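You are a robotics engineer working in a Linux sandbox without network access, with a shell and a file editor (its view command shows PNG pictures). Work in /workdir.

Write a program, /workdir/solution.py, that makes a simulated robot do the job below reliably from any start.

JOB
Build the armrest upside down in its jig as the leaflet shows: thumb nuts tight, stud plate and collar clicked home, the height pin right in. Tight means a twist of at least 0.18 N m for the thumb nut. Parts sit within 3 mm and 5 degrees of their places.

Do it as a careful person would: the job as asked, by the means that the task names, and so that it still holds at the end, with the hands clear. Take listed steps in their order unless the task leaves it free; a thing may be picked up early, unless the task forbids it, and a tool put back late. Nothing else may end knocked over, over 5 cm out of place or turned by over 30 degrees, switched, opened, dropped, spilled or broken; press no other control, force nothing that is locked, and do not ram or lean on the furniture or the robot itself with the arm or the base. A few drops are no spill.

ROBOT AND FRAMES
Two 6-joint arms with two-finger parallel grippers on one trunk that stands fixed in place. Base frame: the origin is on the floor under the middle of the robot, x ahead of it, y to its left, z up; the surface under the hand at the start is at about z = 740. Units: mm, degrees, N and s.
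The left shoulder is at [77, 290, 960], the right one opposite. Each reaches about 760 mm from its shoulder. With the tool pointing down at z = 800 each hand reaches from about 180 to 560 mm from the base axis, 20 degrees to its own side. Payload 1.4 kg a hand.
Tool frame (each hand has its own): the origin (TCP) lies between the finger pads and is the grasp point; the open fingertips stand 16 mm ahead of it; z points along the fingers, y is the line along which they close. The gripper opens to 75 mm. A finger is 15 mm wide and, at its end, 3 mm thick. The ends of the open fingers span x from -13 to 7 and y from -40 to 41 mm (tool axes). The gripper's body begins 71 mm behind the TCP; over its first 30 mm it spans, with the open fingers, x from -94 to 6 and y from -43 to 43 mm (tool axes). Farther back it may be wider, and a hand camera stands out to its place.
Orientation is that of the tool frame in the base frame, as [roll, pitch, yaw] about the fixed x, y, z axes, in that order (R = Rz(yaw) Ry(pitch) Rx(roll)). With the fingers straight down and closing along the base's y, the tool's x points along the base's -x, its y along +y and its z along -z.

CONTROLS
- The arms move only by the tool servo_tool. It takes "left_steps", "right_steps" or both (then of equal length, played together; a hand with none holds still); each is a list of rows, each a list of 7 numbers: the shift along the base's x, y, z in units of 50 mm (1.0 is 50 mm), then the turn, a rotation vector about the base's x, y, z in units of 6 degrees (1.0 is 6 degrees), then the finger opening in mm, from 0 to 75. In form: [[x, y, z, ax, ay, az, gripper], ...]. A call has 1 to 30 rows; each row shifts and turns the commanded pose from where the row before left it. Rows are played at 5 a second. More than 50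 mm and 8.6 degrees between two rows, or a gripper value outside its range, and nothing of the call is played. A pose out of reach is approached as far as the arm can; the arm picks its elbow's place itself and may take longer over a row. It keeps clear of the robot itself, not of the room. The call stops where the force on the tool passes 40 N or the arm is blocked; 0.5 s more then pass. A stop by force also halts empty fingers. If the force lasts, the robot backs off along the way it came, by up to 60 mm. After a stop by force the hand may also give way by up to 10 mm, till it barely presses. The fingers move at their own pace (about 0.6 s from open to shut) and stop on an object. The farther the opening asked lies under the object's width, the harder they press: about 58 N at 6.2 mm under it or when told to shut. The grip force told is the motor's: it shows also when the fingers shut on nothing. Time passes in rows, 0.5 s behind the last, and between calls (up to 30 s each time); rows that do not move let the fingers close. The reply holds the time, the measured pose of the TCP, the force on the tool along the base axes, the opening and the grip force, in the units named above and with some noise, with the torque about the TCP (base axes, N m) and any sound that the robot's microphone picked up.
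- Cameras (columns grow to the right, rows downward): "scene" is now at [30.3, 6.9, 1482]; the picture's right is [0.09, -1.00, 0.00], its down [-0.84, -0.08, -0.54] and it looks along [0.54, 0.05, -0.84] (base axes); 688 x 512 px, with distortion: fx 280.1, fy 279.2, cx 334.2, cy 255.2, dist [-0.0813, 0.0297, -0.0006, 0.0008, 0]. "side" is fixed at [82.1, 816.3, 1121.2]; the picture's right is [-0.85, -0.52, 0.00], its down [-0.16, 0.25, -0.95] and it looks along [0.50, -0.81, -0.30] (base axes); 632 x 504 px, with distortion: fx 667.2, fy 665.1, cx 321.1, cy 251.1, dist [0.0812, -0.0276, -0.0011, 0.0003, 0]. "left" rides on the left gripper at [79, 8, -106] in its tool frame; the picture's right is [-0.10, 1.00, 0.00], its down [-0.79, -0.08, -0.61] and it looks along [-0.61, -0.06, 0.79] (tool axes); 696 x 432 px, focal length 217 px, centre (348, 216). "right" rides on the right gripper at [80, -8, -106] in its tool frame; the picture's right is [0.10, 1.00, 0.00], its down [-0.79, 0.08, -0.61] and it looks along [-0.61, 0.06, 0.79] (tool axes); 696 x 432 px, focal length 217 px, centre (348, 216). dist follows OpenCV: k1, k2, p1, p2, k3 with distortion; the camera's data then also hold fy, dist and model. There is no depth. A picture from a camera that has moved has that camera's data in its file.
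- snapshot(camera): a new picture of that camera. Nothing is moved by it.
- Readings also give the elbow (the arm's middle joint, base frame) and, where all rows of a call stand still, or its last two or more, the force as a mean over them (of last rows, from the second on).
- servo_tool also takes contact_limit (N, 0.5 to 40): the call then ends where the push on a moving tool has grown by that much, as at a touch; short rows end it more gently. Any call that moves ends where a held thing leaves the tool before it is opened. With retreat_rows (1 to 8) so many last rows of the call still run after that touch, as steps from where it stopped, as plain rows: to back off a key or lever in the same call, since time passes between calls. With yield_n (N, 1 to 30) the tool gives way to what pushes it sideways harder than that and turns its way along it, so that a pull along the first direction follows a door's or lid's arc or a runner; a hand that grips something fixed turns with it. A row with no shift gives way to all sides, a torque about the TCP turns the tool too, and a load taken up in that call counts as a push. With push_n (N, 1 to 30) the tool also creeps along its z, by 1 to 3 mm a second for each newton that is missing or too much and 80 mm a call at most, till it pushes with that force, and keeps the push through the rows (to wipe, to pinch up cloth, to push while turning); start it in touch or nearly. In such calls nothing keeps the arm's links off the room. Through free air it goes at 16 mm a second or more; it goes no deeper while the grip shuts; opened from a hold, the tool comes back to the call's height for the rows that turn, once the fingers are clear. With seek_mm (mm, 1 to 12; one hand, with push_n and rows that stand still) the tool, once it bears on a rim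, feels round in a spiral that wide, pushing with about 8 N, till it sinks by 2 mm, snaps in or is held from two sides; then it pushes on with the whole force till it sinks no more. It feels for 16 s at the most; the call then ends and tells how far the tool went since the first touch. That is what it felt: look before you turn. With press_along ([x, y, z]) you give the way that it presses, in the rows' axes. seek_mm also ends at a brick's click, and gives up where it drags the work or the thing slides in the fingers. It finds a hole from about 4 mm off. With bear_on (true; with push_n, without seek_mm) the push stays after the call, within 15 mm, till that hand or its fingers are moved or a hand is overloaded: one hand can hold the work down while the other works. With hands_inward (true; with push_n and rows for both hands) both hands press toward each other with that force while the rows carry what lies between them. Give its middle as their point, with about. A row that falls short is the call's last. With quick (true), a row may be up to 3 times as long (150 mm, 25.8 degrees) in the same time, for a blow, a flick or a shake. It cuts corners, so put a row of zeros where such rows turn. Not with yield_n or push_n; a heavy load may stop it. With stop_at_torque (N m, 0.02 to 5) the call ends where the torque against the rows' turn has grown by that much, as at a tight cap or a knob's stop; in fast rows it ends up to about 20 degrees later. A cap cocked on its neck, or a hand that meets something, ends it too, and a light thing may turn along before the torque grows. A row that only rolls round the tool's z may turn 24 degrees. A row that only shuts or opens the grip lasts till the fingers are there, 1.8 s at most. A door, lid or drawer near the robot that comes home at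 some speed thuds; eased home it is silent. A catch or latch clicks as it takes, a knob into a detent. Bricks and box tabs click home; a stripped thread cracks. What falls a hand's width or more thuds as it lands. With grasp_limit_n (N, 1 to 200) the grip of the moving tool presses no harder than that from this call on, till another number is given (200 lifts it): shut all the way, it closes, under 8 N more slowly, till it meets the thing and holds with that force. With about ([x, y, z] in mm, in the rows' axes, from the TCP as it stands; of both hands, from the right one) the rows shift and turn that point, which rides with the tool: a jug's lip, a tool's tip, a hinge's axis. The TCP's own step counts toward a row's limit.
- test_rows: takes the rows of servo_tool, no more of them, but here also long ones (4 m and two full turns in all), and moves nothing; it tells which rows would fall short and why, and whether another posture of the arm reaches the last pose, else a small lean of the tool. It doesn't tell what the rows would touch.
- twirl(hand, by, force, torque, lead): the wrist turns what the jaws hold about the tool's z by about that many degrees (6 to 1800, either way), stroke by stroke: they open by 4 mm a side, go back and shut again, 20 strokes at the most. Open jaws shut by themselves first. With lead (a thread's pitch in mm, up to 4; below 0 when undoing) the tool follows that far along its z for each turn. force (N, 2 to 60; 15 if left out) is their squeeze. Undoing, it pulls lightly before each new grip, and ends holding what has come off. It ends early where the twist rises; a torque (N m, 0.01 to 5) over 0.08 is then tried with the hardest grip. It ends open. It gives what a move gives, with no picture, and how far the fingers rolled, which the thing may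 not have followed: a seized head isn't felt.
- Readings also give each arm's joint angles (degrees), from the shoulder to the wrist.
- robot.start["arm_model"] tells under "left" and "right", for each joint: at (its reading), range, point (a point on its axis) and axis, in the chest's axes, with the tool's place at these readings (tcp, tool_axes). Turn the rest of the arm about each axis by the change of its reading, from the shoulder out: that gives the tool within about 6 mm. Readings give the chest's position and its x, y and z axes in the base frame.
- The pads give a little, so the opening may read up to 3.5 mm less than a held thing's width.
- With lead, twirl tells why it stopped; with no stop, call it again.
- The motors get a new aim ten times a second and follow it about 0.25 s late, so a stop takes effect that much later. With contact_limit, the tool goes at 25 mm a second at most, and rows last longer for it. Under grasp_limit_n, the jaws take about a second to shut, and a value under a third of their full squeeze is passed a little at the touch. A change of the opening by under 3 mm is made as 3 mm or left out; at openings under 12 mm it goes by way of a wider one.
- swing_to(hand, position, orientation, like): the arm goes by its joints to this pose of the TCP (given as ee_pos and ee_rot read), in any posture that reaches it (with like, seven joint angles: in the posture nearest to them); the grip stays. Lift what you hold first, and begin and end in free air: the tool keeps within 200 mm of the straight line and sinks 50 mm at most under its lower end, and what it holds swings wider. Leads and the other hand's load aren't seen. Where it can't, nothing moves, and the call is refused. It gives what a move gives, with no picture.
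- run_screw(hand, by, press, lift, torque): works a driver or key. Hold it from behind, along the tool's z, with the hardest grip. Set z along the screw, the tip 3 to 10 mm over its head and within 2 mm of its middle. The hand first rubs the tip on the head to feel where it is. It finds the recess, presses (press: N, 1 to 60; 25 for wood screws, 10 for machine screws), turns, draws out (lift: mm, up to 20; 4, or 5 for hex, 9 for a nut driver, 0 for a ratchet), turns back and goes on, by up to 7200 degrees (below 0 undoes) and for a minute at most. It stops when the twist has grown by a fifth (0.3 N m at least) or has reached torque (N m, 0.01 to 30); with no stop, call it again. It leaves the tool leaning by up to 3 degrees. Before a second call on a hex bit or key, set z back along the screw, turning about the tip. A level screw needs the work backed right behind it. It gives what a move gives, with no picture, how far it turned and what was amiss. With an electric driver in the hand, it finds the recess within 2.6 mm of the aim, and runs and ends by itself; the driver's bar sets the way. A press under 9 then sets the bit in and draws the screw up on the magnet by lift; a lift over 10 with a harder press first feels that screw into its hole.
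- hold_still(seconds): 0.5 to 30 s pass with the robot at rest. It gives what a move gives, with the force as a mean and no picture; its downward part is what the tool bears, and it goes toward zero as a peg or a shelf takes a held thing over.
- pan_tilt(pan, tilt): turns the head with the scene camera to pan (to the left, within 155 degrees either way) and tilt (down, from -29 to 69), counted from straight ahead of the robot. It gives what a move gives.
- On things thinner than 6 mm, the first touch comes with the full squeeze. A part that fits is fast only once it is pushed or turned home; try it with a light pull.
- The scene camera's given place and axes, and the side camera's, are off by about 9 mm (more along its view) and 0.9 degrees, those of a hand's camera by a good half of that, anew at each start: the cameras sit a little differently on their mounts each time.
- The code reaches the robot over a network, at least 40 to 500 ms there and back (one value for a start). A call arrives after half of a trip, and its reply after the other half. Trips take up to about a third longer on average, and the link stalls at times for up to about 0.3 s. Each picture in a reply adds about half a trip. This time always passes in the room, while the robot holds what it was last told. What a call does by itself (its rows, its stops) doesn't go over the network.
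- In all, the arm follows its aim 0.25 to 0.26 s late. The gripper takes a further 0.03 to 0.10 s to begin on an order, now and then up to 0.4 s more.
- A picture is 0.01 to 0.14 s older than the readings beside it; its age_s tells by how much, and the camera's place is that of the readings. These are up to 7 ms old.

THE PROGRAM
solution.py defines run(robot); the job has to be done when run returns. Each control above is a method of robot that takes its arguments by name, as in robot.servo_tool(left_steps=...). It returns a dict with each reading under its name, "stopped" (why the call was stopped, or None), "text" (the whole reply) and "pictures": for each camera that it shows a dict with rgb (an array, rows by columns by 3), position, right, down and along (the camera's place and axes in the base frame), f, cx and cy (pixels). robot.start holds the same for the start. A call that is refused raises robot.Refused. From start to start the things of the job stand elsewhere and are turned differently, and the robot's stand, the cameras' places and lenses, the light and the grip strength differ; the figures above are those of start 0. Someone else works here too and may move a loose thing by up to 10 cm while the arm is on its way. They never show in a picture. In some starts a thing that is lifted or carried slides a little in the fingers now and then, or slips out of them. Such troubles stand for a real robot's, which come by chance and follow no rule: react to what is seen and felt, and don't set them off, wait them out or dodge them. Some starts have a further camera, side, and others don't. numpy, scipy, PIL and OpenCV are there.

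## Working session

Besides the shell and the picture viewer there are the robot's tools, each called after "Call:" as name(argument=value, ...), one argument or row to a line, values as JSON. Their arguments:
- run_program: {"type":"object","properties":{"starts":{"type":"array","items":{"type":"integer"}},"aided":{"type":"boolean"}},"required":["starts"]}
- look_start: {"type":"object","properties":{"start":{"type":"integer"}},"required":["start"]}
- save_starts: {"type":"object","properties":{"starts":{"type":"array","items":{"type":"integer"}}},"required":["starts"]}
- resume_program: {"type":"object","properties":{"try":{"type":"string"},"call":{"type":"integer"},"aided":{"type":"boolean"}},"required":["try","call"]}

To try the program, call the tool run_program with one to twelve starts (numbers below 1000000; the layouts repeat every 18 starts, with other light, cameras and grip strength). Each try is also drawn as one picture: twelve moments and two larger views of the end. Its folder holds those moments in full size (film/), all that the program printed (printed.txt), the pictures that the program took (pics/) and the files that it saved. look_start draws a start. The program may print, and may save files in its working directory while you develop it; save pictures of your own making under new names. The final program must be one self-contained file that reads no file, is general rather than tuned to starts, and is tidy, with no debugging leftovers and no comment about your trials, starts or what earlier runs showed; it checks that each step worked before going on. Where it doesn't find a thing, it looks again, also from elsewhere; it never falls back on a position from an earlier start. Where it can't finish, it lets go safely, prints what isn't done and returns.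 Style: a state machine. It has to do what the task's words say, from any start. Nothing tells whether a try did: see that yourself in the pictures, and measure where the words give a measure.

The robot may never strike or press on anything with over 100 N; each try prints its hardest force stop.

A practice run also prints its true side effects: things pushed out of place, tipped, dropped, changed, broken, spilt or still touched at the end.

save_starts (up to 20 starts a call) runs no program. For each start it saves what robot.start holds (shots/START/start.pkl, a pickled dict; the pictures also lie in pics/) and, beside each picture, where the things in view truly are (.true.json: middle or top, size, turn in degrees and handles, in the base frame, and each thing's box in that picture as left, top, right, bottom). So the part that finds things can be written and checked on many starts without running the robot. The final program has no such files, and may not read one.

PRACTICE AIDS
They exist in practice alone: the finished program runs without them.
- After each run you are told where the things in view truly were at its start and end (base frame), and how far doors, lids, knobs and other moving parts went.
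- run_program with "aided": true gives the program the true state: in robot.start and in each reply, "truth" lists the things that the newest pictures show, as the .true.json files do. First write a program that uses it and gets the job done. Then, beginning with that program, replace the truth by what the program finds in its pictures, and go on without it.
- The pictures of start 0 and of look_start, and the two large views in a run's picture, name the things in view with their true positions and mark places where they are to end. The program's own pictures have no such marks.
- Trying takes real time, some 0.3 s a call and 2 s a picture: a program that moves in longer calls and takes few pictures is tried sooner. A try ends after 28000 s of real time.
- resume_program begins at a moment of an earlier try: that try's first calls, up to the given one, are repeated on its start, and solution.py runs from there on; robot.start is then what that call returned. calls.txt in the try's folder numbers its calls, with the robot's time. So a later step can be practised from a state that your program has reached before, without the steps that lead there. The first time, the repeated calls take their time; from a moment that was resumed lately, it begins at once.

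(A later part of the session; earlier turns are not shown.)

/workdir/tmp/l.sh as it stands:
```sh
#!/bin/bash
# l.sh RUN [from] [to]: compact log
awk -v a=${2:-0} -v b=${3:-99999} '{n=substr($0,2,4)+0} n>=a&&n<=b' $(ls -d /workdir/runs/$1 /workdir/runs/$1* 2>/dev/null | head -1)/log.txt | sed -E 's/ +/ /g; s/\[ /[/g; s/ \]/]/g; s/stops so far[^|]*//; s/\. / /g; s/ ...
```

```bash
cd /workdir; cat src/30_vision.py src/40_world.py src/60_survey.py
```

```text
# ---------------------------------------------------------------- pictures

def spread(mm, degrees):
    """Covariance of a pose from its standard deviations."""
    return np.diag(np.r_[np.broadcast_to(mm, 3), np.broadcast_to(degrees, 3)].astype(float) ** 2)


def upright_spread(pose, across, up, lean, yaw):
    """Covariance, in a pose's own axes, of deviations given along and about the bench's axes."""
    back = np.kron(np.eye(2), pose[:3, :3].T)
    return back @ spread((across, across, up), (lean, lean, yaw)) @ back.T


def slip_spread(hold, mm, degrees):
    """Covariance, in a held part's own axes, of its sliding and turning between the finger pads."""
    back = inv(shift(z=-6) @ hold)
    adjoint = np.kron(np.eye(2), back[:3, :3])
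    adjoint[:3, 3:] = np.radians(np.cross(back[:3, 3], back[:3, :3].T).T)
    return adjoint @ spread((mm, 0.2 + 0.1 * mm, mm), (0.25 * degrees, degrees, 0.25 * degrees)) @ adjoint.T


def camera_pose(picture):
    """The camera's pose in the base frame as the picture gives it."""
    u, _, v = np.linalg.svd(np.c_[picture["right"], picture["down"], picture["along"]])
    return frame(u @ v, picture["position"])


class Node:
    """An uncertain pose; its covariance is in its own axes."""

    def __init__(self, pose, cov=None):
        self.pose = pose
        self.cov = cov


def chain_pose(chain):
    pose = np.eye(4)
    for node in chain:
        pose = pose @ node.pose
    return pose


class Body:
    """A shape at the end of a chain of nodes."""

    emphasis = None  # a weight for each edge sample, if some are known to show better than others

    def __init__(self, shape, chain, trust=1.0, blur=0.0):
        self.shape, self.chain = shape, chain
        self.trust = trust  # weight of its edges in a fit; 0 for something that is only in the way
        self.blur = blur  # mm by which it is taken larger when it hides other things

    @property
    def pose(self):
        return chain_pose(self.chain)


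class View:
    """A picture, the chain of nodes to its camera, and the bodies that stood in it."""

    def __init__(self, picture, chain, bodies=()):
        self.chain, self.bodies = chain, list(bodies)
        self.focal = np.array([picture["f"], picture.get("fy", picture["f"])], float)
        self.middle = np.array([picture["cx"], picture["cy"]], float) - 0.5
        self.rgb = np.asarray(picture["rgb"])[..., :3]
        self.size = np.array(self.rgb.shape[1::-1])
        if "dist" in picture:
            lens = np.array([[self.focal[0], 0, self.middle[0]], [0, self.focal[1], self.middle[1]], [0, 0, 1]])
            maps = cv2.initUndistortRectifyMap(lens, np.array(picture["dist"], float), None, lens,
                                               tuple(self.size), cv2.CV_32FC1)
            self.rgb = cv2.remap(self.rgb, *maps, cv2.INTER_CUBIC, borderMode=cv2.BORDER_REPLICATE)
        self.smooth = cv2.GaussianBlur(self.rgb.astype(np.float32), (0, 0), 0.6)

    @property
    def pose(self):
        return chain_pose(self.chain)

    def without(self, parts):
        """The same picture with some parts only in the way."""
        view, doubtful = copy.copy(self), [part.body for part in parts]
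        view.bodies = [Body(body.shape, body.chain, 0, 1) if body in doubtful else body for body in self.bodies]
        return view

    def pixels(self, seen):
        """Pixels of points given in the camera's axes."""
        return seen[..., :2] / np.maximum(seen[..., 2:], 1.0) * self.focal + self.middle

    def project(self, points):
        return self.pixels(carry(inv(self.pose), points))

    def inside(self, pixels, margin=3):
        return np.all((pixels > margin) & (pixels < self.size - 1 - margin), -1)

    def on_plane(self, pixels, height):
        """Where the rays through pixels meet a level plane."""
        pose = self.pose
        rays = np.c_[(np.atleast_2d(pixels) - self.middle) / self.focal, np.ones(len(np.atleast_2d(pixels)))]
        rays = rays @ pose[:3, :3].T
        return pose[:3, 3] + rays * ((height - pose[2, 3]) / np.minimum(rays[:, 2], -1e-3))[:, None]

    def hidden(self, points, skip=None):
        """Which points (world frame) the bodies hide."""
        eye = self.pose[:3, 3]
        hidden = np.zeros(len(points), bool)
        for body in self.bodies:
            if body is not skip and not hidden.all():
                back = inv(body.pose)
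                todo = np.flatnonzero(~hidden)
                hidden[todo] = body.shape.hides(carry(back, points[todo]), carry(back, [eye])[0], body.blur - 0.2)
        return hidden

    def outline(self, body, spacing=3.0):
        """Numbers and weights of the body's edge samples that show in this picture."""
        shape, local = body.shape, inv(self.pose) @ body.pose
        eye = inv(local)[:3, 3]
        index = shape.facing(eye)
        seen = carry(local, shape.points[index])
        pixels = self.pixels(seen)
        tip = self.pixels(seen + shape.tangent[index] @ local[:3, :3].T * shape.length[index, None])
        drawn = np.linalg.norm(tip - pixels, axis=1) * ((seen[:, 2] > 20) & self.inside(pixels))
        total = np.floor(np.cumsum(np.minimum(drawn, spacing)) / spacing)
        keep = np.diff(total, prepend=0) > 0
        index, weight = index[keep], np.maximum(drawn[keep], spacing)
        keep = ~shape.hides(shape.points[index], eye)
        index, weight = index[keep], weight[keep]
        keep = ~self.hidden(carry(body.pose, shape.points[index]), skip=body)
        return index[keep], np.minimum(weight[keep], 6.0) * (1 if body.emphasis is None else body.emphasis[index[keep]])

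    def contrast(self, pixels, normals, reach):
        """Strength of the edges met along each normal, at whole pixels from -reach to reach."""
        steps = np.arange(-reach - 0.5, reach + 1)
        line = pixels[:, None] + steps[:, None] * normals[:, None]
        across = np.c_[-normals[:, 1], normals[:, 0]][:, None]
        colour = sum(cv2.remap(self.smooth, (line + k * across).astype(np.float32), None, cv2.INTER_LINEAR,
                               borderMode=cv2.BORDER_REPLICATE) for k in (-1.3, 0, 1.3)) / 3
        change = np.diff(colour, axis=1)
        grey = change.mean(2, keepdims=True)
        slope = np.sqrt(grey[..., 0] ** 2 + 2.0 * np.mean((change - grey) ** 2, 2))
        level = colour.mean(2)
        level = np.minimum.reduce([np.roll(level, k, 1) for k in (-2, -1, 0, 1)])[:, :-1]
        return slope, 1.0 + 0.02 * level


class Match:
    """The edges found near one body's outline in one picture."""

    def __init__(self, view, body, reach, spacing=3.0):
        self.view, self.body, self.reach = view, body, reach
        self.index, self.weight = view.outline(body, spacing)
        if not len(self.index):
            return
        local = inv(view.pose) @ body.pose
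        seen = carry(local, body.shape.points[self.index])
        self.pixels = view.pixels(seen)
        scale = view.focal[0] / np.linalg.norm(seen, axis=1)
        self.worth = self.weight * body.trust / (np.maximum(25, 30 * scale) * (0.42 ** 2 + (0.2 * scale) ** 2))
        along = unit(view.pixels(seen + 0.1 * body.shape.tangent[self.index] @ local[:3, :3].T) - self.pixels)
        self.normals = np.c_[along[:, 1], -along[:, 0]]
        slope, noise = view.contrast(self.pixels, self.normals, reach + 1)
        before, here, after = slope[:, :-2], slope[:, 1:-1], slope[:, 2:]
        peak = (here >= before) & (here > after)
        self.place = np.arange(-reach, reach + 1) + peak * 0.5 * (before - after) / np.minimum(before - 2 * here + after, -1e-6)
        ratio = (here / noise[:, 1:-1]) ** 2
        self.strength = peak * ratio / (ratio + 2.0) * np.minimum(1, 0.5 + here / (cv2.dilate(here, np.ones((1, 7))) + 1e-6)) ** 2

    def linear(self):
        """Offsets of the outline along the normals since matching, and their derivatives by node."""
        view, body = self.view, self.body
        back = inv(view.pose)
        seen = carry(back @ body.pose, body.shape.points[self.index])
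        offset = np.sum((view.pixels(seen) - self.pixels) * self.normals, 1)
        scaled = self.normals * view.focal / seen[:, 2:]
        self.push = np.c_[scaled, -np.sum(scaled * seen[:, :2], 1) / seen[:, 2]]
        slopes = {}
        for chain, other, sign in ((body.chain, view.chain, 1), (view.chain, body.chain, -1)):
            pose = back
            for node in chain:
                pose = pose @ node.pose
                if node not in other:
                    moment = np.radians(np.cross(seen - pose[:3, 3], self.push))
                    slopes[node] = sign * np.c_[self.push @ pose[:3, :3], moment @ pose[:3, :3]]
        return offset, slopes

    def nearest(self, offset, width):
        """For each sample the miss to the likeliest edge, and how much that edge counts."""
        miss = self.place - offset[:, None]
        vote = self.strength * np.exp(-0.5 * (miss / width) ** 2)
        best = vote.argmax(1)[:, None]
        return np.take_along_axis(miss, best, 1)[:, 0], np.take_along_axis(vote, best, 1)[:, 0]

    def votes(self):
        """For each sample the length of outline that lies on an edge."""
        return self.weight * self.nearest(np.zeros(len(self.index)), 0.8)[1] if len(self.index) else np.zeros(0)

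    def beyond(self, other):
        """The length of the edges that this outline lies on and another one does not."""
        if not len(self.index) or not len(other.index):
            return self.votes().sum()
        offsets = self.pixels[:, None] - other.pixels
        shared = ((np.linalg.norm(offsets, axis=2) < 6) & (np.abs(np.sum(offsets * other.normals, 2)) < 1.2)
                  & (np.abs(self.normals @ other.normals.T) > 0.8))
        return self.votes() @ ~shared.any(1)

    def field(self, width):
        """The best vote at every whole offset, less what any offset would get."""
        grid = np.arange(-self.reach, self.reach + 1)
        vote = self.strength.copy()
        for k in range(1, int(2.5 * width) + 1):
            faded = self.strength * np.exp(-0.5 * (k / width) ** 2)
            vote[:, k:] = np.maximum(vote[:, k:], faded[:, :-k])
            vote[:, :-k] = np.maximum(vote[:, :-k], faded[:, k:])
        return (vote - vote.mean(1, keepdims=True)) * (np.abs(grid) < self.reach)


class Fit:
    """Adjusts some nodes until the outlines of the bodies lie on the edges in the pictures."""

    def __init__(self, views, nodes):
        self.views, self.nodes = views, list(nodes)
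        self.prior = [node.pose.copy() for node in self.nodes]
        self.prior_cov = np.zeros((6 * len(self.nodes),) * 2)
        for k, node in enumerate(self.nodes):
            self.prior_cov[6 * k:6 * k + 6, 6 * k:6 * k + 6] = node.cov
        self.prior_info = np.linalg.inv(self.prior_cov)
        self.cov = self.prior_cov

    def matches(self, reach, spacing=3.0):
        free = set(self.nodes)
        found = [Match(view, body, reach, spacing) for view in self.views for body in view.bodies
                 if body.trust and free & (set(view.chain) ^ set(body.chain))]
        return [match for match in found if len(match.index)]

    def jacobian(self, match):
        offset, slopes = match.linear()
        return offset, np.hstack([slopes.get(node, np.zeros((len(offset), 6))) for node in self.nodes])

    def strain(self):
        return np.concatenate([to_twist(inv(prior) @ node.pose) for prior, node in zip(self.prior, self.nodes)])

    def apply(self, step):
        for node, twist in zip(self.nodes, step.reshape(-1, 6)):
            node.pose = node.pose @ from_twist(twist)

    def capture(self, reach, tries=1500):
        """Random search within the priors, for outlines that may be many pixels off."""
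        matches = self.matches(reach, spacing=8.0)
        if not matches:
            return
        slopes = np.vstack([self.jacobian(match)[1] for match in matches]).astype(np.float32)
        weight = np.concatenate([match.weight * match.body.trust for match in matches]).astype(np.float32)
        first = np.arange(len(weight)) * (2 * reach + 1) + reach
        dice, strain = np.random.default_rng(0), self.strain()
        root = np.linalg.cholesky(self.prior_cov)
        cloud = dice.standard_normal((tries, len(root))) @ root.T * dice.uniform(0.3, 1.3, (tries, 1))
        for width in np.geomspace(max(reach / 7, 1.5), 1.2, 6):
            field = np.vstack([match.field(width) for match in matches]).astype(np.float32).ravel()
            offsets = np.clip(np.rint(cloud.astype(np.float32) @ slopes.T), -reach, reach).astype(np.int32)
            total = cloud + strain
            score = field[first + offsets] @ weight - 4 * np.sum(total @ self.prior_info * total, 1)
            best = cloud[np.argsort(-score)[:tries // 30]]
            pick = dice.integers(len(best), size=(3, tries // 2))
            cloud = np.vstack([best, best[pick[0] // 3] + dice.uniform(0.1, 0.7, (tries // 2, 1)) * (best[pick[1]] - best[pick[2]])])
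        self.apply(best[0])

    def settle(self, rounds=((5, (2.5, 1.8, 1.3)), (3, (1.2, 0.9, 0.8)))):
        """Gauss-Newton steps; each round looks for the edges anew within its reach."""
        for reach, widths in rounds:
            matches = self.matches(reach)
            for width in widths:
                info = self.prior_info.copy()
                pull = -self.prior_info @ self.strain()
                for match in matches:
                    offset, slopes = self.jacobian(match)
                    miss, vote = match.nearest(offset, width)
                    weight = vote * match.worth
                    info += slopes.T @ (weight[:, None] * slopes)
                    pull += slopes.T @ (weight * miss)
                self.cov = np.linalg.inv(info)
                self.apply(self.cov @ pull)
        return self

    def cov_of(self, node):
        k = 6 * self.nodes.index(node)
        return self.cov[k:k + 6, k:k + 6]


def support(views, body):
    """Pixels of the body's outline that show in the views, and the share of them that lies on edges."""
    matches = [Match(view, body, 3) for view in views]
    shown = sum(match.weight.sum() for match in matches)
    return shown, sum(match.votes().sum() for match in matches) / max(shown, 1.0)
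# ---------------------------------------------------------------- what is known of the bench

class Probe:
    """Something that rides with the tool, ready to be tested against other bodies."""

    def __init__(self, points, height):
        self.points, self.height = points, height
        self.middle = (points.min(0) + points.max(0)) / 2
        self.radius = np.linalg.norm(points - self.middle, axis=1).max()

    @classmethod
    def of_hand(cls, side, gap):
        return cls(hand_points(side, gap), lambda points, limit: hand_height(side, gap, points, limit))

    @classmethod
    def of_shape(cls, shape, pose=np.eye(4)):
        return cls(carry(pose, shape.cloud), lambda points, limit: shape.height(carry(inv(pose), points), limit))

    def clearance(self, poses, bodies, limit=20.0):
        """The least distance to the bodies at each pose, up to a limit."""
        least = np.full(len(poses), float(limit))
        for body in bodies:
            shape, local = body.shape, inv(body.pose) @ poses
            middles = carry(local, [self.middle])[:, 0]
            near = np.flatnonzero(shape.height(middles, self.radius + limit) < self.radius + limit)
            for first in range(0, len(near), 48):
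                some = near[first:first + 48]
                least[some] = np.minimum(least[some], shape.height(carry(local[some], self.points), limit).min(1))
                reach = np.linalg.norm(shape.cloud - middles[some, None], axis=2) < self.radius + limit
                cloud = shape.cloud[reach.any(0)]
                if len(cloud):
                    least[some] = np.minimum(least[some], self.height(carry(inv(local[some]), cloud), limit).min(1))
        return least


class Part:
    """One loose part; it has a body while it is known where it lies."""

    def __init__(self, kind):
        self.kind = kind
        self.body = None
        self.seated = False
        self.traces = []  # poses near which it is to be sought while it has no body

    @property
    def node(self):
        return self.body.chain[-1]

    @property
    def pose(self):
        return self.body.pose

    @property
    def middle(self):
        return carry(self.pose, [self.kind.shape.centre])[0]

    def put(self, pose, cov):
        self.body = Body(self.kind.shape, [Node(pose, cov)])

    def lose(self, *traces):
        self.traces = ([self.pose] if self.body else []) + list(traces)
        self.body, self.seated = None, False


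class World:
    """The bench with all that stands on it, in the bench frame."""

    def __init__(self, base, leaflet):
        self.base = base
        self.bench = Body(BENCH, [])
        self.rests = Body(RESTS, [], trust=0, blur=1)
        self.room = Body(ROOM, [])
        self.stand = Body(STAND, [Node(base)], trust=0, blur=8)
        self.leaflet = Body(LEAFLET, [Node(leaflet)], trust=0, blur=3)
        self.unknown = []
        self.parts = [Part(kind) for kind in KINDS]

    def doubt(self, spots, height):
        """Keeps the arms off a stretch of the bench on which something may lie."""
        low, high = spots.min(0) - 40, spots.max(0) + 40
        self.unknown = [Body(Shape([box((low[0], high[0]), (low[1], high[1]), (0, height))], step=2000), [])]

    def lying(self, but=()):
        return [part for part in self.parts if part.body and part not in but]

    def in_sight(self):
        return [self.bench, self.rests, self.leaflet, self.stand] + [part.body for part in self.lying()]

    def obstacles(self, but=()):
        return ([self.room, self.bench, self.rests, self.leaflet, self.stand] + self.unknown
                + [part.body for part in self.lying(but)])


def log_colour(rgb):
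    return np.log(np.asarray(rgb, np.float32) + 4)


def find_bench(picture):
    """The world with the robot's base and the leaflet in their places, from a scene picture."""
    camera = Node(camera_pose(picture), spread(9, 1))
    view, cell, half = View(picture, [camera]), 8.0, 60
    ground = grid(np.arange(-500, 1500, cell), np.arange(-1200, 1200, cell), TABLE_HEIGHT + BOARD).reshape(250, 300, 3)
    colour = log_colour(view.smooth)
    warmth = cv2.remap(colour[..., 0] - colour[..., 2], view.project(ground).astype(np.float32), None,
                       cv2.INTER_LINEAR, borderMode=cv2.BORDER_REPLICATE)
    warmth = np.clip(warmth, *np.percentile(warmth, (5, 99))).astype(np.float32)
    patch = grid(*2 * [np.arange(-half, half + 1) * cell], BOARD / 2).reshape(2 * half + 1, 2 * half + 1, 3)
    best = []
    for yaw in np.arange(-90, 91, 3.0):
        height = BENCH.height(patch @ rot(Z, yaw), 60)
        wood, around = height <= 0, (height > 4) & (height < 50)
        template = wood / wood.sum() - around / around.sum()
        score = cv2.matchTemplate(warmth, template.astype(np.float32), cv2.TM_CCORR)
        middles = ground[half:-half, half:-half]
        score -= np.maximum(np.linalg.norm(middles[..., :2], axis=2) - 650, 0) * 1e-3
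        i, j = np.unravel_index(score.argmax(), score.shape)
        best.append((score[i, j], yaw, *middles[i, j, :2]))
    _, yaw, x, y = max(best)
    bench = Node(frame(rot(Z, yaw), (x, y, TABLE_HEIGHT)), spread((8, 8, 0.01), (0.01, 0.01, 2)))
    view.bodies = [Body(BENCH, [bench])]
    fit = Fit([view], [camera, bench])
    fit.capture(8)
    fit.settle()
    if support([view], view.bodies[0])[1] < 0.3:
        return None
    places = grid(np.arange(130, 281, 8), np.arange(-180, 181, 6), np.arange(-12, 13, 3))
    poses = bench.pose @ frame(rot(Z, places[:, 2]), places * [1, 1, 0])
    leaflet = Node(poses[Evidence(view).score(LEAFLET, poses, 0).argmax()], spread((8, 8, 0.1), (0.05, 0.05, 2)))
    view.bodies = [Body(LEAFLET, [leaflet])]
    Fit([view], [leaflet]).settle()
    return World(inv(bench.pose), inv(bench.pose) @ leaflet.pose)
# ---------------------------------------------------------------- looking over the bench

def open_ground(world):
    """Spots on the table where a loose part may lie."""
    spots = grid(np.arange(-280, 231, 30), np.arange(-510, 421, 30), 15)
    return spots[world.leaflet.shape.height(carry(inv(world.leaflet.pose), spots)) > 5]


def survey(arms, spots, wanted=2.2, most=18, distances=(200, 330)):
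    """Pictures that show every spot from several sides."""
    views, seen, need = [], [], np.full(len(spots), wanted)
    for _ in range(most):
        offers = []
        for arm in arms:
            if arm.held:
                continue
            joints, cameras = arm.viewpoints(spots[need > 0.3], distances, 4000)
            sights = unit(cameras[:, None, :3, 3] - spots)
            gain = np.clip((arm.shows(cameras, spots) - 0.45) / 0.45, 0, 1) * np.clip(sights[..., 2] / 0.6, 0, 1)
            for earlier, amount in seen:
                gain *= 1 - amount * np.clip(1 - angle_between(sights, earlier) / 35, 0, 1)
            worth = np.minimum(gain, need) @ (0.4 + need / wanted) * (1 - arm.sweep(arm.joints, joints) / 6000)
            offers.append((worth.max(initial=0), arm, joints, worth))
        best, arm, joints, worth = max(offers, key=lambda offer: offer[0])
        if best < 0.02 * len(spots):
            break
        if arm.other.sweep(arm.other.joints, arm.HOME[arm.other.side]) > 40 and arm.other.pose[1, 3] * SIDES[arm.side] > -150:
            arm.other.go_home()
        view = arm.look() if arm.visit_best(joints, worth) else None
        if view:
            sights = unit(view.pose[:3, 3] - spots)
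            gain = np.clip((arm.shows(view.pose[None], spots)[0] - 0.45) / 0.45, 0, 1) * np.clip(sights[:, 2] / 0.6, 0, 1)
            amount = gain.copy()
            for earlier, share in seen:
                gain *= 1 - share * np.clip(1 - angle_between(sights, earlier) / 35, 0, 1)
            need = np.maximum(need - gain, 0)
            seen.append((sights, amount))
            views.append(view)
            if need.max() <= 0.3:
                break
    return views


def inspect(arm, part, earlier=()):
    """A close picture of one part from a side from which it has not been seen yet, or None."""
    shape = part.kind.shape
    points = carry(part.pose, shape.cloud[::len(shape.cloud) // 30 + 1])
    joints, cameras = arm.viewpoints(part.middle[None], (110 + shape.radius / 2, 200 + shape.radius / 2))
    worth = arm.shows(cameras, points).mean(1) * (1 - arm.sweep(arm.joints, joints) / 4000)
    for view in earlier:
        worth *= np.minimum(angle_between(cameras[:, :3, 3] - part.middle, view.pose[:3, 3] - part.middle) / 50, 1)
    others = [body for body in arm.world.in_sight() if body is not part.body]
    for k in np.argsort(-worth)[:40]:
        hidden = [body.shape.hides(carry(inv(body.pose), points), carry(inv(body.pose), cameras[k, None, :3, 3])[0]) for body in others]
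        worth[k] *= 2 - np.any(hidden, 0).mean() * 2
    return arm.look() if arm.visit_best(joints, worth) else None
```

```bash
cd /workdir; cat src/20_models.py; cat dev/devrun.py; cat tmp/k.sh tmp/s.sh
```

```text
# ---------------------------------------------------------------- the bench
# The bench frame has its origin on the table under the middle of the jig's nest, x to the back, z up.

TABLE_HEIGHT = 740.0
BOARD, JIG = 8.0, 11.8
BOARDS = [((-59.7, 43.2), (-134.8, 134.8), JIG), ((-120, 150), (165, 385), BOARD), ((-120, 150), (-405, -165), BOARD)]
STUD = 66.0


def nest_block(inner, half):
    outline = ((inner, JIG), (inner, 22.6), (inner + 2.7, 28), (inner + 12, 28), (inner + 12, JIG))
    return np.array([(u, v, z) for v in (-half, half) for u, z in outline])


def bench_shape():
    solids = [box(xs, ys, (0, top), "wood") for xs, ys, top in BOARDS]
    screws = [rim((x, y, top + 0.2), Z, 4.1) for xs, ys, top in BOARDS
              for x in np.add(xs, (8.8, -8.8)) for y in np.add(ys, (8.8, -8.8))]
    for sign in (1, -1):
        solids += [Solid(nest_block(29.8, 12) * [sign, 1, 1] + [0, y, 0], "wood") for y in (72, -72)]
        solids.append(Solid(nest_block(110.7, 14)[:, [1, 0, 2]] * [1, sign, 1], "wood"))
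    solids += [wall.moved(shift(40.2, -350)) for wall in sleeve((40, 70), (13.1, 39.2), BOARD, 42, "wood")]
    solids += [prism(circle(2.7, -95, y, 16), BOARD, 12.8, "metal") for y in (-375, -315, -255, -195)]
    return Shape(solids, screws)


def rests_shape():
    """The bars under the glide strip and the forks under the pin."""
    solids = [box((79, 123), (y - 3, y + 3), (BOARD, 16), "wood") for y in (230, 320)]
    solids += [box((x - 2, x + 2), (-283, -267), (BOARD, 26), "wood") for x in (84, 104)]
    solids += [box((x - 2, x + 2), (y - 1.8, y + 1.8), (26, 32), "wood") for x in (84, 104) for y in (-281.2, -268.8)]
    return Shape(solids + [box((64, 74), (-279, -271), (BOARD, 18), "wood")])


BENCH, RESTS = bench_shape(), rests_shape()
LEAFLET = Shape([Solid([(x, y, z) for y in (-210, 210) for x, z in ((0, 0), (153, 265), (193, 0))], "paper")], step=6)
ROOM = Shape([box((-2000, 2000), (-2000, 2000), (-200, 0)),
              box((-2000, 2000), (-2000, -535), (0, 2000)),
              box((410, 2000), (-2000, 2000), (0, 2000)),
              box((-140, 410), (445, 2000), (0, 110)),
              box((150, 410), (445, 2000), (0, 280))], step=2000)
STAND = Shape([box((-75, 180), (-410, 410), (850, 905)), prism(circle(70), 895, 1560)]
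              + [prism(circle(55, 60, y), 895, 960) for y in (300, -300)], step=8)

# ---------------------------------------------------------------- the gripper

TIP = 16.0
# z, straight edge, back edge, inner face, outer face and outer face at the back edge of the finger on +y
FINGER_PROFILE = [(13.6, 6.2, -5.5, -0.3, 2.2, 2.9), (8.6, 5.9, -10.4, -0.2, 3.8, 3.6), (-4.4, 5.9, -22.0, 0.1, 5.4, 5.4),
                  (-22.4, 6.0, -37.9, 1.2, 11.3, 10.4), (-38.4, 6.0, -52.7, 2.3, 18.4, 18.4),
                  (-46.4, 6.1, -65.4, 2.8, 21.5, 20.8), (-52.4, 6.0, -92.1, 3.9, 24.4, 11.0),
                  (-60.4, 8.0, -91.7, 4.0, 23.0, 16.8)]


def finger_shape(sign, profile):
    cuts = [[(front, sign * inner, z), (front, sign * outer, z), (back, sign * outer_back, z), (back, sign * inner, z)]
            for z, front, back, inner, outer, outer_back in profile]
    return Shape([Solid(a + b) for a, b in zip(cuts, cuts[1:])])


FINGERS = {sign: finger_shape(sign, FINGER_PROFILE) for sign in (1, -1)}
FINGER_ROOM = finger_shape(1, [(TIP, 7, -6, 0, 3, 3), (8.6, 7, -11, 0, 4, 4), (-4.4, 7, -22.5, 0, 6, 6), FINGER_PROFILE[3],
                               (-46.4, 7, -64, 2.8, 22, 22), (-53, 7, -94, 4, 25, 14), (-69, 10, -94, 4, 25, 20)])
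PALM = [box((-96, 12), (-45, 45), (-91, -59)), box((-96, -68), (-18, 18), (-116, -91)),
        prism(circle(31, -44, sides=12), -200, -91)]
PALM_SHAPE = Shape(PALM, step=8)
BODY_ROOM = {side: Shape(PALM + [Solid([(x, y + sign * dy, z + dz) for x, dy, dz in ((-16, 0, 0), (80, 8, 10))
                                        for y in (-7, 7) for z in (-131, -117)]),
                                 box((68, 109), (sign * 8 - 16, sign * 8 + 16), (-134, -93))], step=5)
             for side, sign in SIDES.items()}


def hand_points(side, gap):
    finger = FINGER_ROOM.cloud + [0, gap / 2, 0]
    finger = np.vstack([finger[finger[:, 2] > -10], finger[finger[:, 2] <= -10][::3]])
    return np.vstack([finger, finger * [1, -1, 1], BODY_ROOM[side].cloud[::2], FINGER_ROOM.corners[:4] + [0, gap / 2, 0],
                      (FINGER_ROOM.corners[:4] + [0, gap / 2, 0]) * [1, -1, 1], BODY_ROOM[side].corners])


def hand_corners(side, gap):
    finger = FINGER_ROOM.corners + [0, gap / 2, 0]
    return np.vstack([finger, finger * [1, -1, 1], BODY_ROOM[side].corners])


def hand_height(side, gap, points, limit):
    """How far points (tool frame) lie from the gripper."""
    folded = np.stack([points[..., 0], np.abs(points[..., 1]) - gap / 2, points[..., 2]], -1)
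    return np.minimum(FINGER_ROOM.height(folded, limit), BODY_ROOM[side].height(points, limit))


# ---------------------------------------------------------------- the parts
# Each part's frame has z up as it sits in the armrest, with the origin at its foot.

def pad_shape():
    outline = rounded(220.8, 58.4, 17.8)
    return Shape([prism(outline, 0, 20, "black")] + round_sleeve(outline, (180.5, 40), 20, 25.1, "black"))


def plate_shape():
    studs = [loft((circle(3, x, 0, 16), 15.5), (circle(3, x, 0, 16), 46.5), (circle(2, x, 0, 16), 48), material="metal")
             for x in (STUD, -STUD)]
    return Shape([soft_block(178.6, 38, 15.8, 1.9, "blue")] + studs)


def strip_shape():
    holes = [rim((x, 0, z), Z * sign, 3.7) for x in (STUD, -STUD) for z, sign in ((0, -1), (8, 1))]
    return Shape([prism(rounded(170, 36, 5.2), 0, 8, "white")], holes)


def column_shape():
    solids = [prism(rounded(170.2, 36, 8), 0, 5.8, "black")] + sleeve((55.7, 29.3), (48.4, 22.3), 5.8, 96, "black")
    solids += sleeve((57.6, 31.6), (55.7, 29.3), 86.5, 87.7, "black")
    solids += [Solid([(sign * x, y, z) for y in (-2.1, 2.1) for x, z in ((27.8, 5.8), (44, 5.8), (27.8, 30))], "black")
               for sign in (1, -1)]
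    holes = [rim((x, 0, 5.8), Z, 3.4) for x in (STUD, -STUD)] + [rim((0, sign * 14.65, 42), Y * sign, 4.3) for sign in (1, -1)]
    return Shape(solids, holes)


def spacer_shape():
    ring = loft((circle(10.4), 0), (circle(11), 0.6), (circle(11), 7.4), (circle(10.4), 8), material="metal")
    return Shape([ring], [rim((0, 0, z), Z * sign, 3.4) for z, sign in ((0, -1), (8, 1))])


def nut_shape():
    return Shape([prism(circle(6.9), 0, 11.9, "yellow"), prism(circle(13.1), 11.9, 24, "yellow")], [rim((0, 0, 0), -Z, 3.3)])


def liner_shape():
    solids = []
    for length, side, heights in ((23.1, 10.5, (0, 30.6)), (28, 15, (30.6, 40))):
        solids += [box((19.4, length), (-side, side), heights, "white")]
        solids += [box((0, 19.4), (sign * 6.55, sign * side), heights, "white") for sign in (1, -1)]
    return Shape(solids)


def collar_shape():
    outline = rounded(64, 38, 2.6, 2)
    return Shape(round_sleeve(outline, (41.5, 15.4), 18.3, 22, "grey") + round_sleeve(outline, (56.8, 30.8), 0, 18.3, "grey"))


def bracket_shape():
    def oblong(a, b):
        return np.array([(x, y) for x in (-a, a) for y in (-b, b)])
    solids = [loft((oblong(17.6, 4.5), 0), (oblong(19, 5.9), 4.4), (oblong(19, 5.9), 126.9), material="metal"),
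              prism(rounded(38, 91, 3.7, 3) + [0, 39.6], 126.9, 135, "metal")]
    holes = [rim((0, sign * 5.9, z), Y * sign, 4.6) for sign in (1, -1) for z in (18, 36)]
    holes += [rim((0, y, z), Z * sign, 3.3) for y in (40, 68) for z, sign in ((135, 1), (126.9, -1))]
    return Shape(solids, holes)


def pin_shape():
    shaft = loft((circle(2.6, sides=16), 0), (circle(4, sides=16), 2), (circle(4, sides=16), 34), material="metal")
    return Shape([prism(circle(11.8), 34, 48, "red"), shaft])


def grid(xs, ys, zs):
    return np.array([(x, y, z) for x in np.ravel(xs) for y in np.ravel(ys) for z in np.ravel(zs)], float)


def lowest(shape, turns):
    """How far below its origin the shape reaches when turned."""
    return (turns[..., 2, :] @ shape.corners.T).min(-1)


def ground_under(place):
    """The height of the board or the table at a place."""
    return sum(top for xs, ys, top in BOARDS if xs[0] < place[0] < xs[1] and ys[0] < place[1] < ys[1])


class Kind:
    """A sort of part: its shape, where it can be pinched, and how it can lie on a table."""

    def __init__(self, name, shape, turns, weight, balance, pinches, rests, presses):
        self.name, self.shape = name, shape
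        self.round = turns > 2
        self.symmetries = frame(rot(Z, np.arange(turns) * 360 / turns))
        self.weight, self.balance = weight, np.array(balance, float)
        self.pinches = pinches  # closing axis, width and the points that may lie just inside the fingertips
        self.presses = presses  # points on which a fingertip may push it home
        self.rests = [unit(down) for down in rests]
        self.material = max(shape.solids, key=lambda solid: np.prod(solid.half)).material

    def twin(self, pose, like):
        """Of the poses that look the same, the one nearest to another."""
        relative = np.swapaxes(pose[..., :3, :3], -1, -2) @ like[..., :3, :3]
        angle = np.degrees(np.arctan2(relative[..., 1, 0] - relative[..., 0, 1], relative[..., 0, 0] + relative[..., 1, 1]))
        step = 360 / len(self.symmetries)
        return pose @ frame(rot(Z, angle if self.round else step * np.rint(angle / step)))

    def differences(self, poses, pose):
        """How far the part's corners lie from those at another pose."""
        corners = self.shape.centre + self.shape.half * grid(*3 * [(-0.8, 0.8)])
        return np.linalg.norm(carry(self.twin(poses, pose), corners) - carry(pose, corners), axis=-1).max(-1)

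    def face_up(self, poses):
        """The same poses, with a part whose two faces are alike taken as right way up."""
        over = (poses[:, 2, 2] < 0) & (self in (SPACER, STRIP))
        return np.where(over[:, None, None], poses @ turned_about(self.shape.centre, rot(X, 180)), poses)

    def downs(self):
        """All directions in the part's own axes that may point down when it lies."""
        downs = np.vstack([self.symmetries[:, :3, :3] @ down for down in self.rests])
        return downs[thinned(downs, 0.01)]

    def levelled(self, pose):
        """The pose in which the part lies on the board or the table, on its nearest rest."""
        downs = self.downs() @ pose[:3, :3].T
        middle = carry(pose, [self.balance])[0]
        level = turned_about(middle, turn_onto(downs[downs[:, 2].argmin()], -Z)) @ pose
        level[2, 3] = ground_under(middle) - lowest(self.shape, level[:3, :3])
        if self is STRIP and RESTS.height(carry(level, self.shape.cloud)).min() < -1:
            level[2, 3] += BOARD
        return level

    def settled(self, pose, cov):
        """A measured pose with its covariance, made level if it is nearly so."""
        level = self.levelled(pose)
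        if self.differences(level, pose) < 1.2 + self.shape.radius / 80:
            return level, upright_spread(level, 1, 0.1, 0.1, 1)
        return pose, cov

    def tipped(self, pose, down):
        """The pose after falling from an edge onto the rest whose own direction down is given."""
        corners = carry(pose, self.shape.corners)
        pivot = corners[corners[:, 2] < corners[:, 2].min() + 1].mean(0)
        return self.levelled(turned_about(pivot, turn_onto(pose[:3, :3] @ down, -Z)) @ pose)


PAD = Kind("arm pad", pad_shape(), 2, 2.0, (0, 0, 12),
           [(Y, 58, grid(np.arange(-80, 81, 16), 0, (9, 12, 16))), (X, 20, grid((-100, 100), (-6, 0, 6), (25, 26, 27, 28)))],
           [-Z, Z, Y], grid((-10, 0, 10), 0, 20))
PLATE = Kind("stud plate", plate_shape(), 2, 1.2, (0, 0, 9),
             [(Y, 38, grid(np.arange(-45, 46, 15), 0, (8, 11, 13, 14.5, 16))),
              (Z, 16, grid((-30, -15, 0, 15, 30), (-12, -4, 4, 12), 8))], [-Z, Y, (0, 0.74, 0.67)],
             grid((-10, 0, 10), 0, 16))
STRIP = Kind("glide strip", strip_shape(), 2, 0.5, (0, 0, 4),
             [(Y, 36, grid(np.arange(-48, 49, 12), 0, (4, 6, 7.5, 9, 10.5)))], [-Z, Y], grid((-10, 0, 10), 0, 8))
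COLUMN = Kind("arm column", column_shape(), 2, 1.3, (0, 0, 32),
              [(Y, 29.3, grid((-12, 0, 12), 0, (45, 60, 75))), (X, 55.4, grid(0, 0, (45, 60, 75)))], [-Z, Y],
              grid((-52, 52), (-9, 9), 6))
SPACER = Kind("spacer", spacer_shape(), 24, 0.1, (0, 0, 4),
              [(Y, 22, grid(0, 0, (4, 6, 7, 8, 9, 10)))], [-Z, X], grid((-6, 6), (-6, 6), 8))
NUT = Kind("thumb nut", nut_shape(), 24, 0.1, (0, 0, 15),
           [(Y, 26, grid(0, 0, (15, 18, 21)))], [-Z, Z, (0.89, 0, -0.46), X], grid(0, 0, 24))
LINER = Kind("slide liner", liner_shape(), 1, 0.2, (13.5, 0, 25),
             [(Y, 30, grid((9, 14, 19, 23), 0, (33, 35.5, 38))), (Y, 21, grid((9, 15), 0, (8, 16))),
              (X, 28, grid(14, (-8, 0, 8), (33, 35.5, 38)))], [-Z, Z, -X, X, Y, -Y], grid(22.5, 0, 40))
COLLAR = Kind("column collar", collar_shape(), 2, 0.3, (0, 0, 13),
              [(Y, 38, grid((-14, 0, 14), 0, (9, 12, 15))), (X, 64, grid(0, (-6, 0, 6), (9, 12, 15))),
               (Z, 22, grid((-14, 0, 14), (-12, 12), 11))], [-Z, Z, Y, X], grid(0, (-12, 12), 22))
BRACKET = Kind("seat bracket", bracket_shape(), 1, 3.0, (0, 13, 85),
               [(X, 38, np.vstack([grid(0, (-3, 0, 3), (70, 85, 100, 112, 120, 128)), grid(0, (8, 18, 30), (128, 131, 134))])),
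                (Y, 11.8, grid((-10, 0, 10), 0, (60, 75, 90))), (Z, 8.1, grid((-10, 0, 10), (30, 42, 54), 130.95))],
               [X, -X, (0, 0.85, -0.52), -Y, Z], grid(0, 2, 135))
PIN = Kind("height pin", pin_shape(), 24, 0.2, (0, 0, 34),
           [(Y, 23.4, grid(0, 0, (39, 41.5, 44)))], [(0.97, 0, -0.23), X, Z], grid(0, 0, 48))
KINDS = [PAD, PLATE, STRIP, COLUMN, SPACER, SPACER, NUT, NUT, LINER, LINER, COLLAR, BRACKET, PIN]
"""Development wrapper: runs the sources with logging hooks."""
import glob,sys,pickle,time,io,traceback,os
for _f in sorted(glob.glob('/workdir/src/*.py')):
    exec(compile(open(_f).read(),_f,'exec'))
np.set_printoptions(precision=2,suppress=True,linewidth=200)
_G=globals()
def _named():
    d={}
    for k,v in list(_G.items()):
        if isinstance(v,Kind): d['K:'+k]=v; d['S:'+k]=v.shape
        elif isinstance(v,Shape): d['G:'+k]=v
    for s in (1,-1): d[f'F:{s}']=FINGERS[s]
    for s in SIDES: d['B:'+s]=BODY_ROOM[s]
    return d
class _P(pickle.Pickler):
    def __init__(s,f): super().__init__(f); s.ids={id(v):k for k,v in _named().items()}
    def persistent_id(s,o):
        if isinstance(o,Tap): return 'robot'
        return s.ids.get(id(o))
class _U(pickle.Unpickler):
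    robot=None
    def find_class(s,m,n):
        if n in _G and m in ('devrun','lib','__main__','builtins') and isinstance(_G[n],type): return _G[n]
        return super().find_class(m,n)
    def persistent_load(s,k): return s.robot if k=='robot' else _named()[k]
def dump(o,path):
    with open(path,'wb') as f: _P(f).dump(o)
def undump(path,robot=None):
    with open(path,'rb') as f:
        u=_U(f); u.robot=robot; return u.load()
View.__getstate__=lambda s:{k:v for k,v in s.__dict__.items() if k in('chain','bodies','focal','middle','rgb','size','quality','n')}
def _setstate(s,d):
    s.__dict__.update(d); s.smooth=cv2.GaussianBlur(s.rgb.astype(np.float32),(0,0),0.6)
View.__setstate__=_setstate
LOG=None; T0=time.time(); TAP=None
def log(*a):
    if LOG: print(f'[{TAP.n:4d} {TAP.t:6.0f} {time.process_time():5.0f}]',*a,file=LOG,flush=True)
class Tap:
    def __init__(s,robot):
        s.raw=open('raw.txt','w'); s.r=robot; s.n=0; s.t=robot.start['time']; s.start=robot.start; s.Refused=robot.Refused; s.pics=0
    def __getattr__(s,k):
        f=getattr(s.r,k)
        def g(**kw):
            r=f(**kw); s.n+=1; print('#',s.n,k,{a:(np.round(b,3).tolist() if isinstance(b,list) else b) for a,b in kw.items()},'\n'+r['text'],file=s.raw,flush=True); s.t=r.get('time',s.t); s.last=r
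            if k=='snapshot': s.pics+=1
            else:
                h='left' if 'left_steps' in kw else 'right' if 'right_steps' in kw else kw.get('hand')
                if h:
                    rows=np.array(kw.get(h+'_steps',[[0]*7]))
                    ex={a:b for a,b in kw.items() if not a.endswith('_steps') and a!='press_along'}
                    txt=[l for l in r["text"].split("\n") if l and not any(l.startswith(p) for p in("time:","left_","right_","chest","head","left joints","right joints"))]
                    log('   ',k[:5],h[0],len(rows),rows[:,:6].sum(0)*[50,50,50,6,6,6],'g',rows[-1,6],ex or '','->',np.array(r[h+'_ee_pos']),'F',np.array(r[h+'_contact_force']),'T',np.array(r[h+'_torque']),'gap',r[h+'_finger_gap'],r[h+'_grip_force'],' | '.join(txt))
            return r
        return g
_look=Arm.look
def _logged_look(s,*a,**k):
    before=s.pose; v=_look(s,*a,**k)
    if v is None:
        log('LOOK',s.side,'FAILED'); return v
    v.n=TAP.n; tool=v.chain[0]
    log('look',s.side,'q%.2f'%v.quality,'miss',to_twist(inv(before)@tool.pose),'sd',np.sqrt(np.diag(tool.cov)))
    os.makedirs('views',exist_ok=True); dump(v,f'views/{TAP.n:04d}.pkl')
    return v
def true_of(name):
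    return [(t['centre'],t['yaw'],t['tilt']) for t in TAP.last.get('truth',[]) if t['name']==name]
def begin(robot):
    global LOG,TAP
    LOG=open('log.txt','w'); TAP=Tap(robot); Arm.look=_logged_look
    return TAP
def checkpoint(job,state):
    os.makedirs('cp',exist_ok=True); name=state.__name__ if state else 'end'
    log('== STATE',name, job.seat.kind.name if getattr(job,'seat',None) else '')
    dump((job,name),f'cp/{TAP.n:04d}_{name}.pkl')
def restore(robot,path):
    """continue from a checkpoint; call numbering goes on"""
    job,name=undump(glob.glob(path)[0],robot); robot.n=int(os.path.basename(glob.glob(path)[0])[:4])
    return job,(getattr(job,name) if name!='end' else None)
#!/bin/bash
# k.sh RUN [from] [to] [pattern to drop]: log without looks/shares/plain servo lines
/workdir/tmp/l.sh $1 ${2:-0} ${3:-99999} | grep -vE "${4:-look (left|right)|shares|servo [lr] [0-9]+ \[[^]]*\] g [0-9.]+ -> .*[0-9] *$}"
#!/bin/bash
# s.sh RUN from to : only decisions
/workdir/tmp/l.sh $1 ${2:-0} ${3:-99999} | grep -E "${4:-TROUBLE|take |lay |laid|pick cost|blocker|drag|find |SLIP|confirm [a-z ]* [0-9]|FAILED|support|stopped|out of reach|touch}" | grep -v "== STATE" | cut -c1-${W:-170}
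```

```bash
cd /workdir; cat tmp/l.sh; cat tmp/ins.py; W=200 tmp/s.sh 032_start20 0 99999 "confirm [a-z ]* [0-9]|TROUBLE" | head -30
```

```text
#!/bin/bash
# l.sh RUN [from] [to]: compact log
awk -v a=${2:-0} -v b=${3:-99999} '{n=substr($0,2,4)+0} n>=a&&n<=b' $(ls -d /workdir/runs/$1 /workdir/runs/$1* 2>/dev/null | head -1)/log.txt | sed -E 's/ +/ /g; s/\[ /[/g; s/ \]/]/g; s/stops so far[^|]*//; s/\. / /g; s/\.\]/]/g; s/; the commanded pose now.*//; s/ sd \[.*//' | cut -c1-${W:-200}
import sys,re,glob
# ins.py RUN kind [from to]: take / hold / lack lines with the nearest truth only
run=glob.glob(f'runs/{sys.argv[1]}*')[0]; kind=sys.argv[2]; a,b=(int(x) for x in (sys.argv[3:5] or (0,99999))); on=False; row=[]
def flush():
    if row: print('      ',' | '.join(row)); row.clear()
for l in open(run+'/log.txt'):
    m=re.match(r'\[ *(\d+) +\d+ +\d+\] (.*)',l)
    if not m: continue
    n,t=int(m[1]),re.sub(r' +',' ',m[2]).replace('[ ','[').replace(' ]',']')
    if t.startswith('== STATE'): on=kind in t; continue
    if not on or not a<=n<=b: continue
    if t.startswith('lack'):
        v=[float(x) for x in t[6:t.index(']')].split()]; tr=eval(t[t.index(']')+1:]) 
        tr=max(tr,key=lambda x:x[0][2]) if tr else None
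        row.append('%d: %.1f %.1f %.1f'%(n,*v[:3])+(' T%d,%d,%d/%d'%(*tr[0],tr[2]) if tr else ''))
        if len(row)==4: flush()
    elif re.match('take|hold|SLIP|TROUBLE|confirm|laid|find|touch',t): flush(); print(n,re.sub(r'\.0\b','',t)[:150])
flush()
[106 193 52] confirm arm pad 0.76 [1.18 -0.19 -0.41 -0.61 0.01 0.17] [([508.0, -1.0, 765.0], 90.0, 0)]
[148 266 58] confirm stud plate 0.93 [-0.32 0.46 1.97 0.04 -0.32 0.26] [([508.0, -1.0, 797.0], 91.0, 0)]
[160 289 59] confirm stud plate 0.65 [-0.15 0.51 -0.48 -0.24 1.24 0.48] [([508.0, -1.0, 796.0], 90.0, 0)]
[211 376 66] confirm glide strip 0.94 [-1.54 -0.47 1.29 0.12 -0.2 0.22] [([509.0, 0.0, 792.0], -90.0, 0)]
[247 434 71] confirm arm column 0.78 [-0.36 1.51 -0.06 -0.05 0.09 -0.01] [([508.0, -1.0, 844.0], -89.0, 0)]
[251 446 75] TROUBLE the column collar is not where it was 
[336 603 90] TROUBLE the spacer does not find its seat 
[378 668 103] confirm spacer 0.88 [-0.98 1.64 2.28 -0.25 -0.04 -0] [([508.0, 65.0, 806.0], -8.0, 0), ([548.0, -222.0, 752.0], 81.0, 0)]
[451 792 112] TROUBLE the spacer does not find its seat 
[533 931 127] TROUBLE the spacer does not find its seat 
[617 1072 142] TROUBLE the spacer does not find its seat 
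[632 1091 148] TROUBLE the spacer is not where it was 
[699 1194 159] confirm spacer 0.73 [-0.29 3.76 2.01 1.13 0 0] [([509.0, 66.0, 806.0], -9.0, 0), ([509.0, -67.0, 806.0], -169.0, 0)]
[701 1198 160] confirm spacer 0.54 [-0.88 4.1 0.83 1.18 -0.06 -0] [([509.0, 66.0, 806.0], -9.0, 0), ([509.0, -67.0, 806.0], -169.0, 0)]
[751 1274 168] confirm spacer 0.65 [1.43 3.44 4.99 0.55 0.29 -0] [([509.0, 65.0, 806.0], -13.0, 0), ([509.0, -66.0, 806.0], -172.0, 0)]
[753 1278 169] confirm spacer 0.35 [2.12 4.01 5.11 0.35 0.01 -0] [([509.0, 65.0, 806.0], -13.0, 0), ([509.0, -66.0, 806.0], -172.0, 0)]
[753 1278 169] TROUBLE the spacer is not where it was 
```

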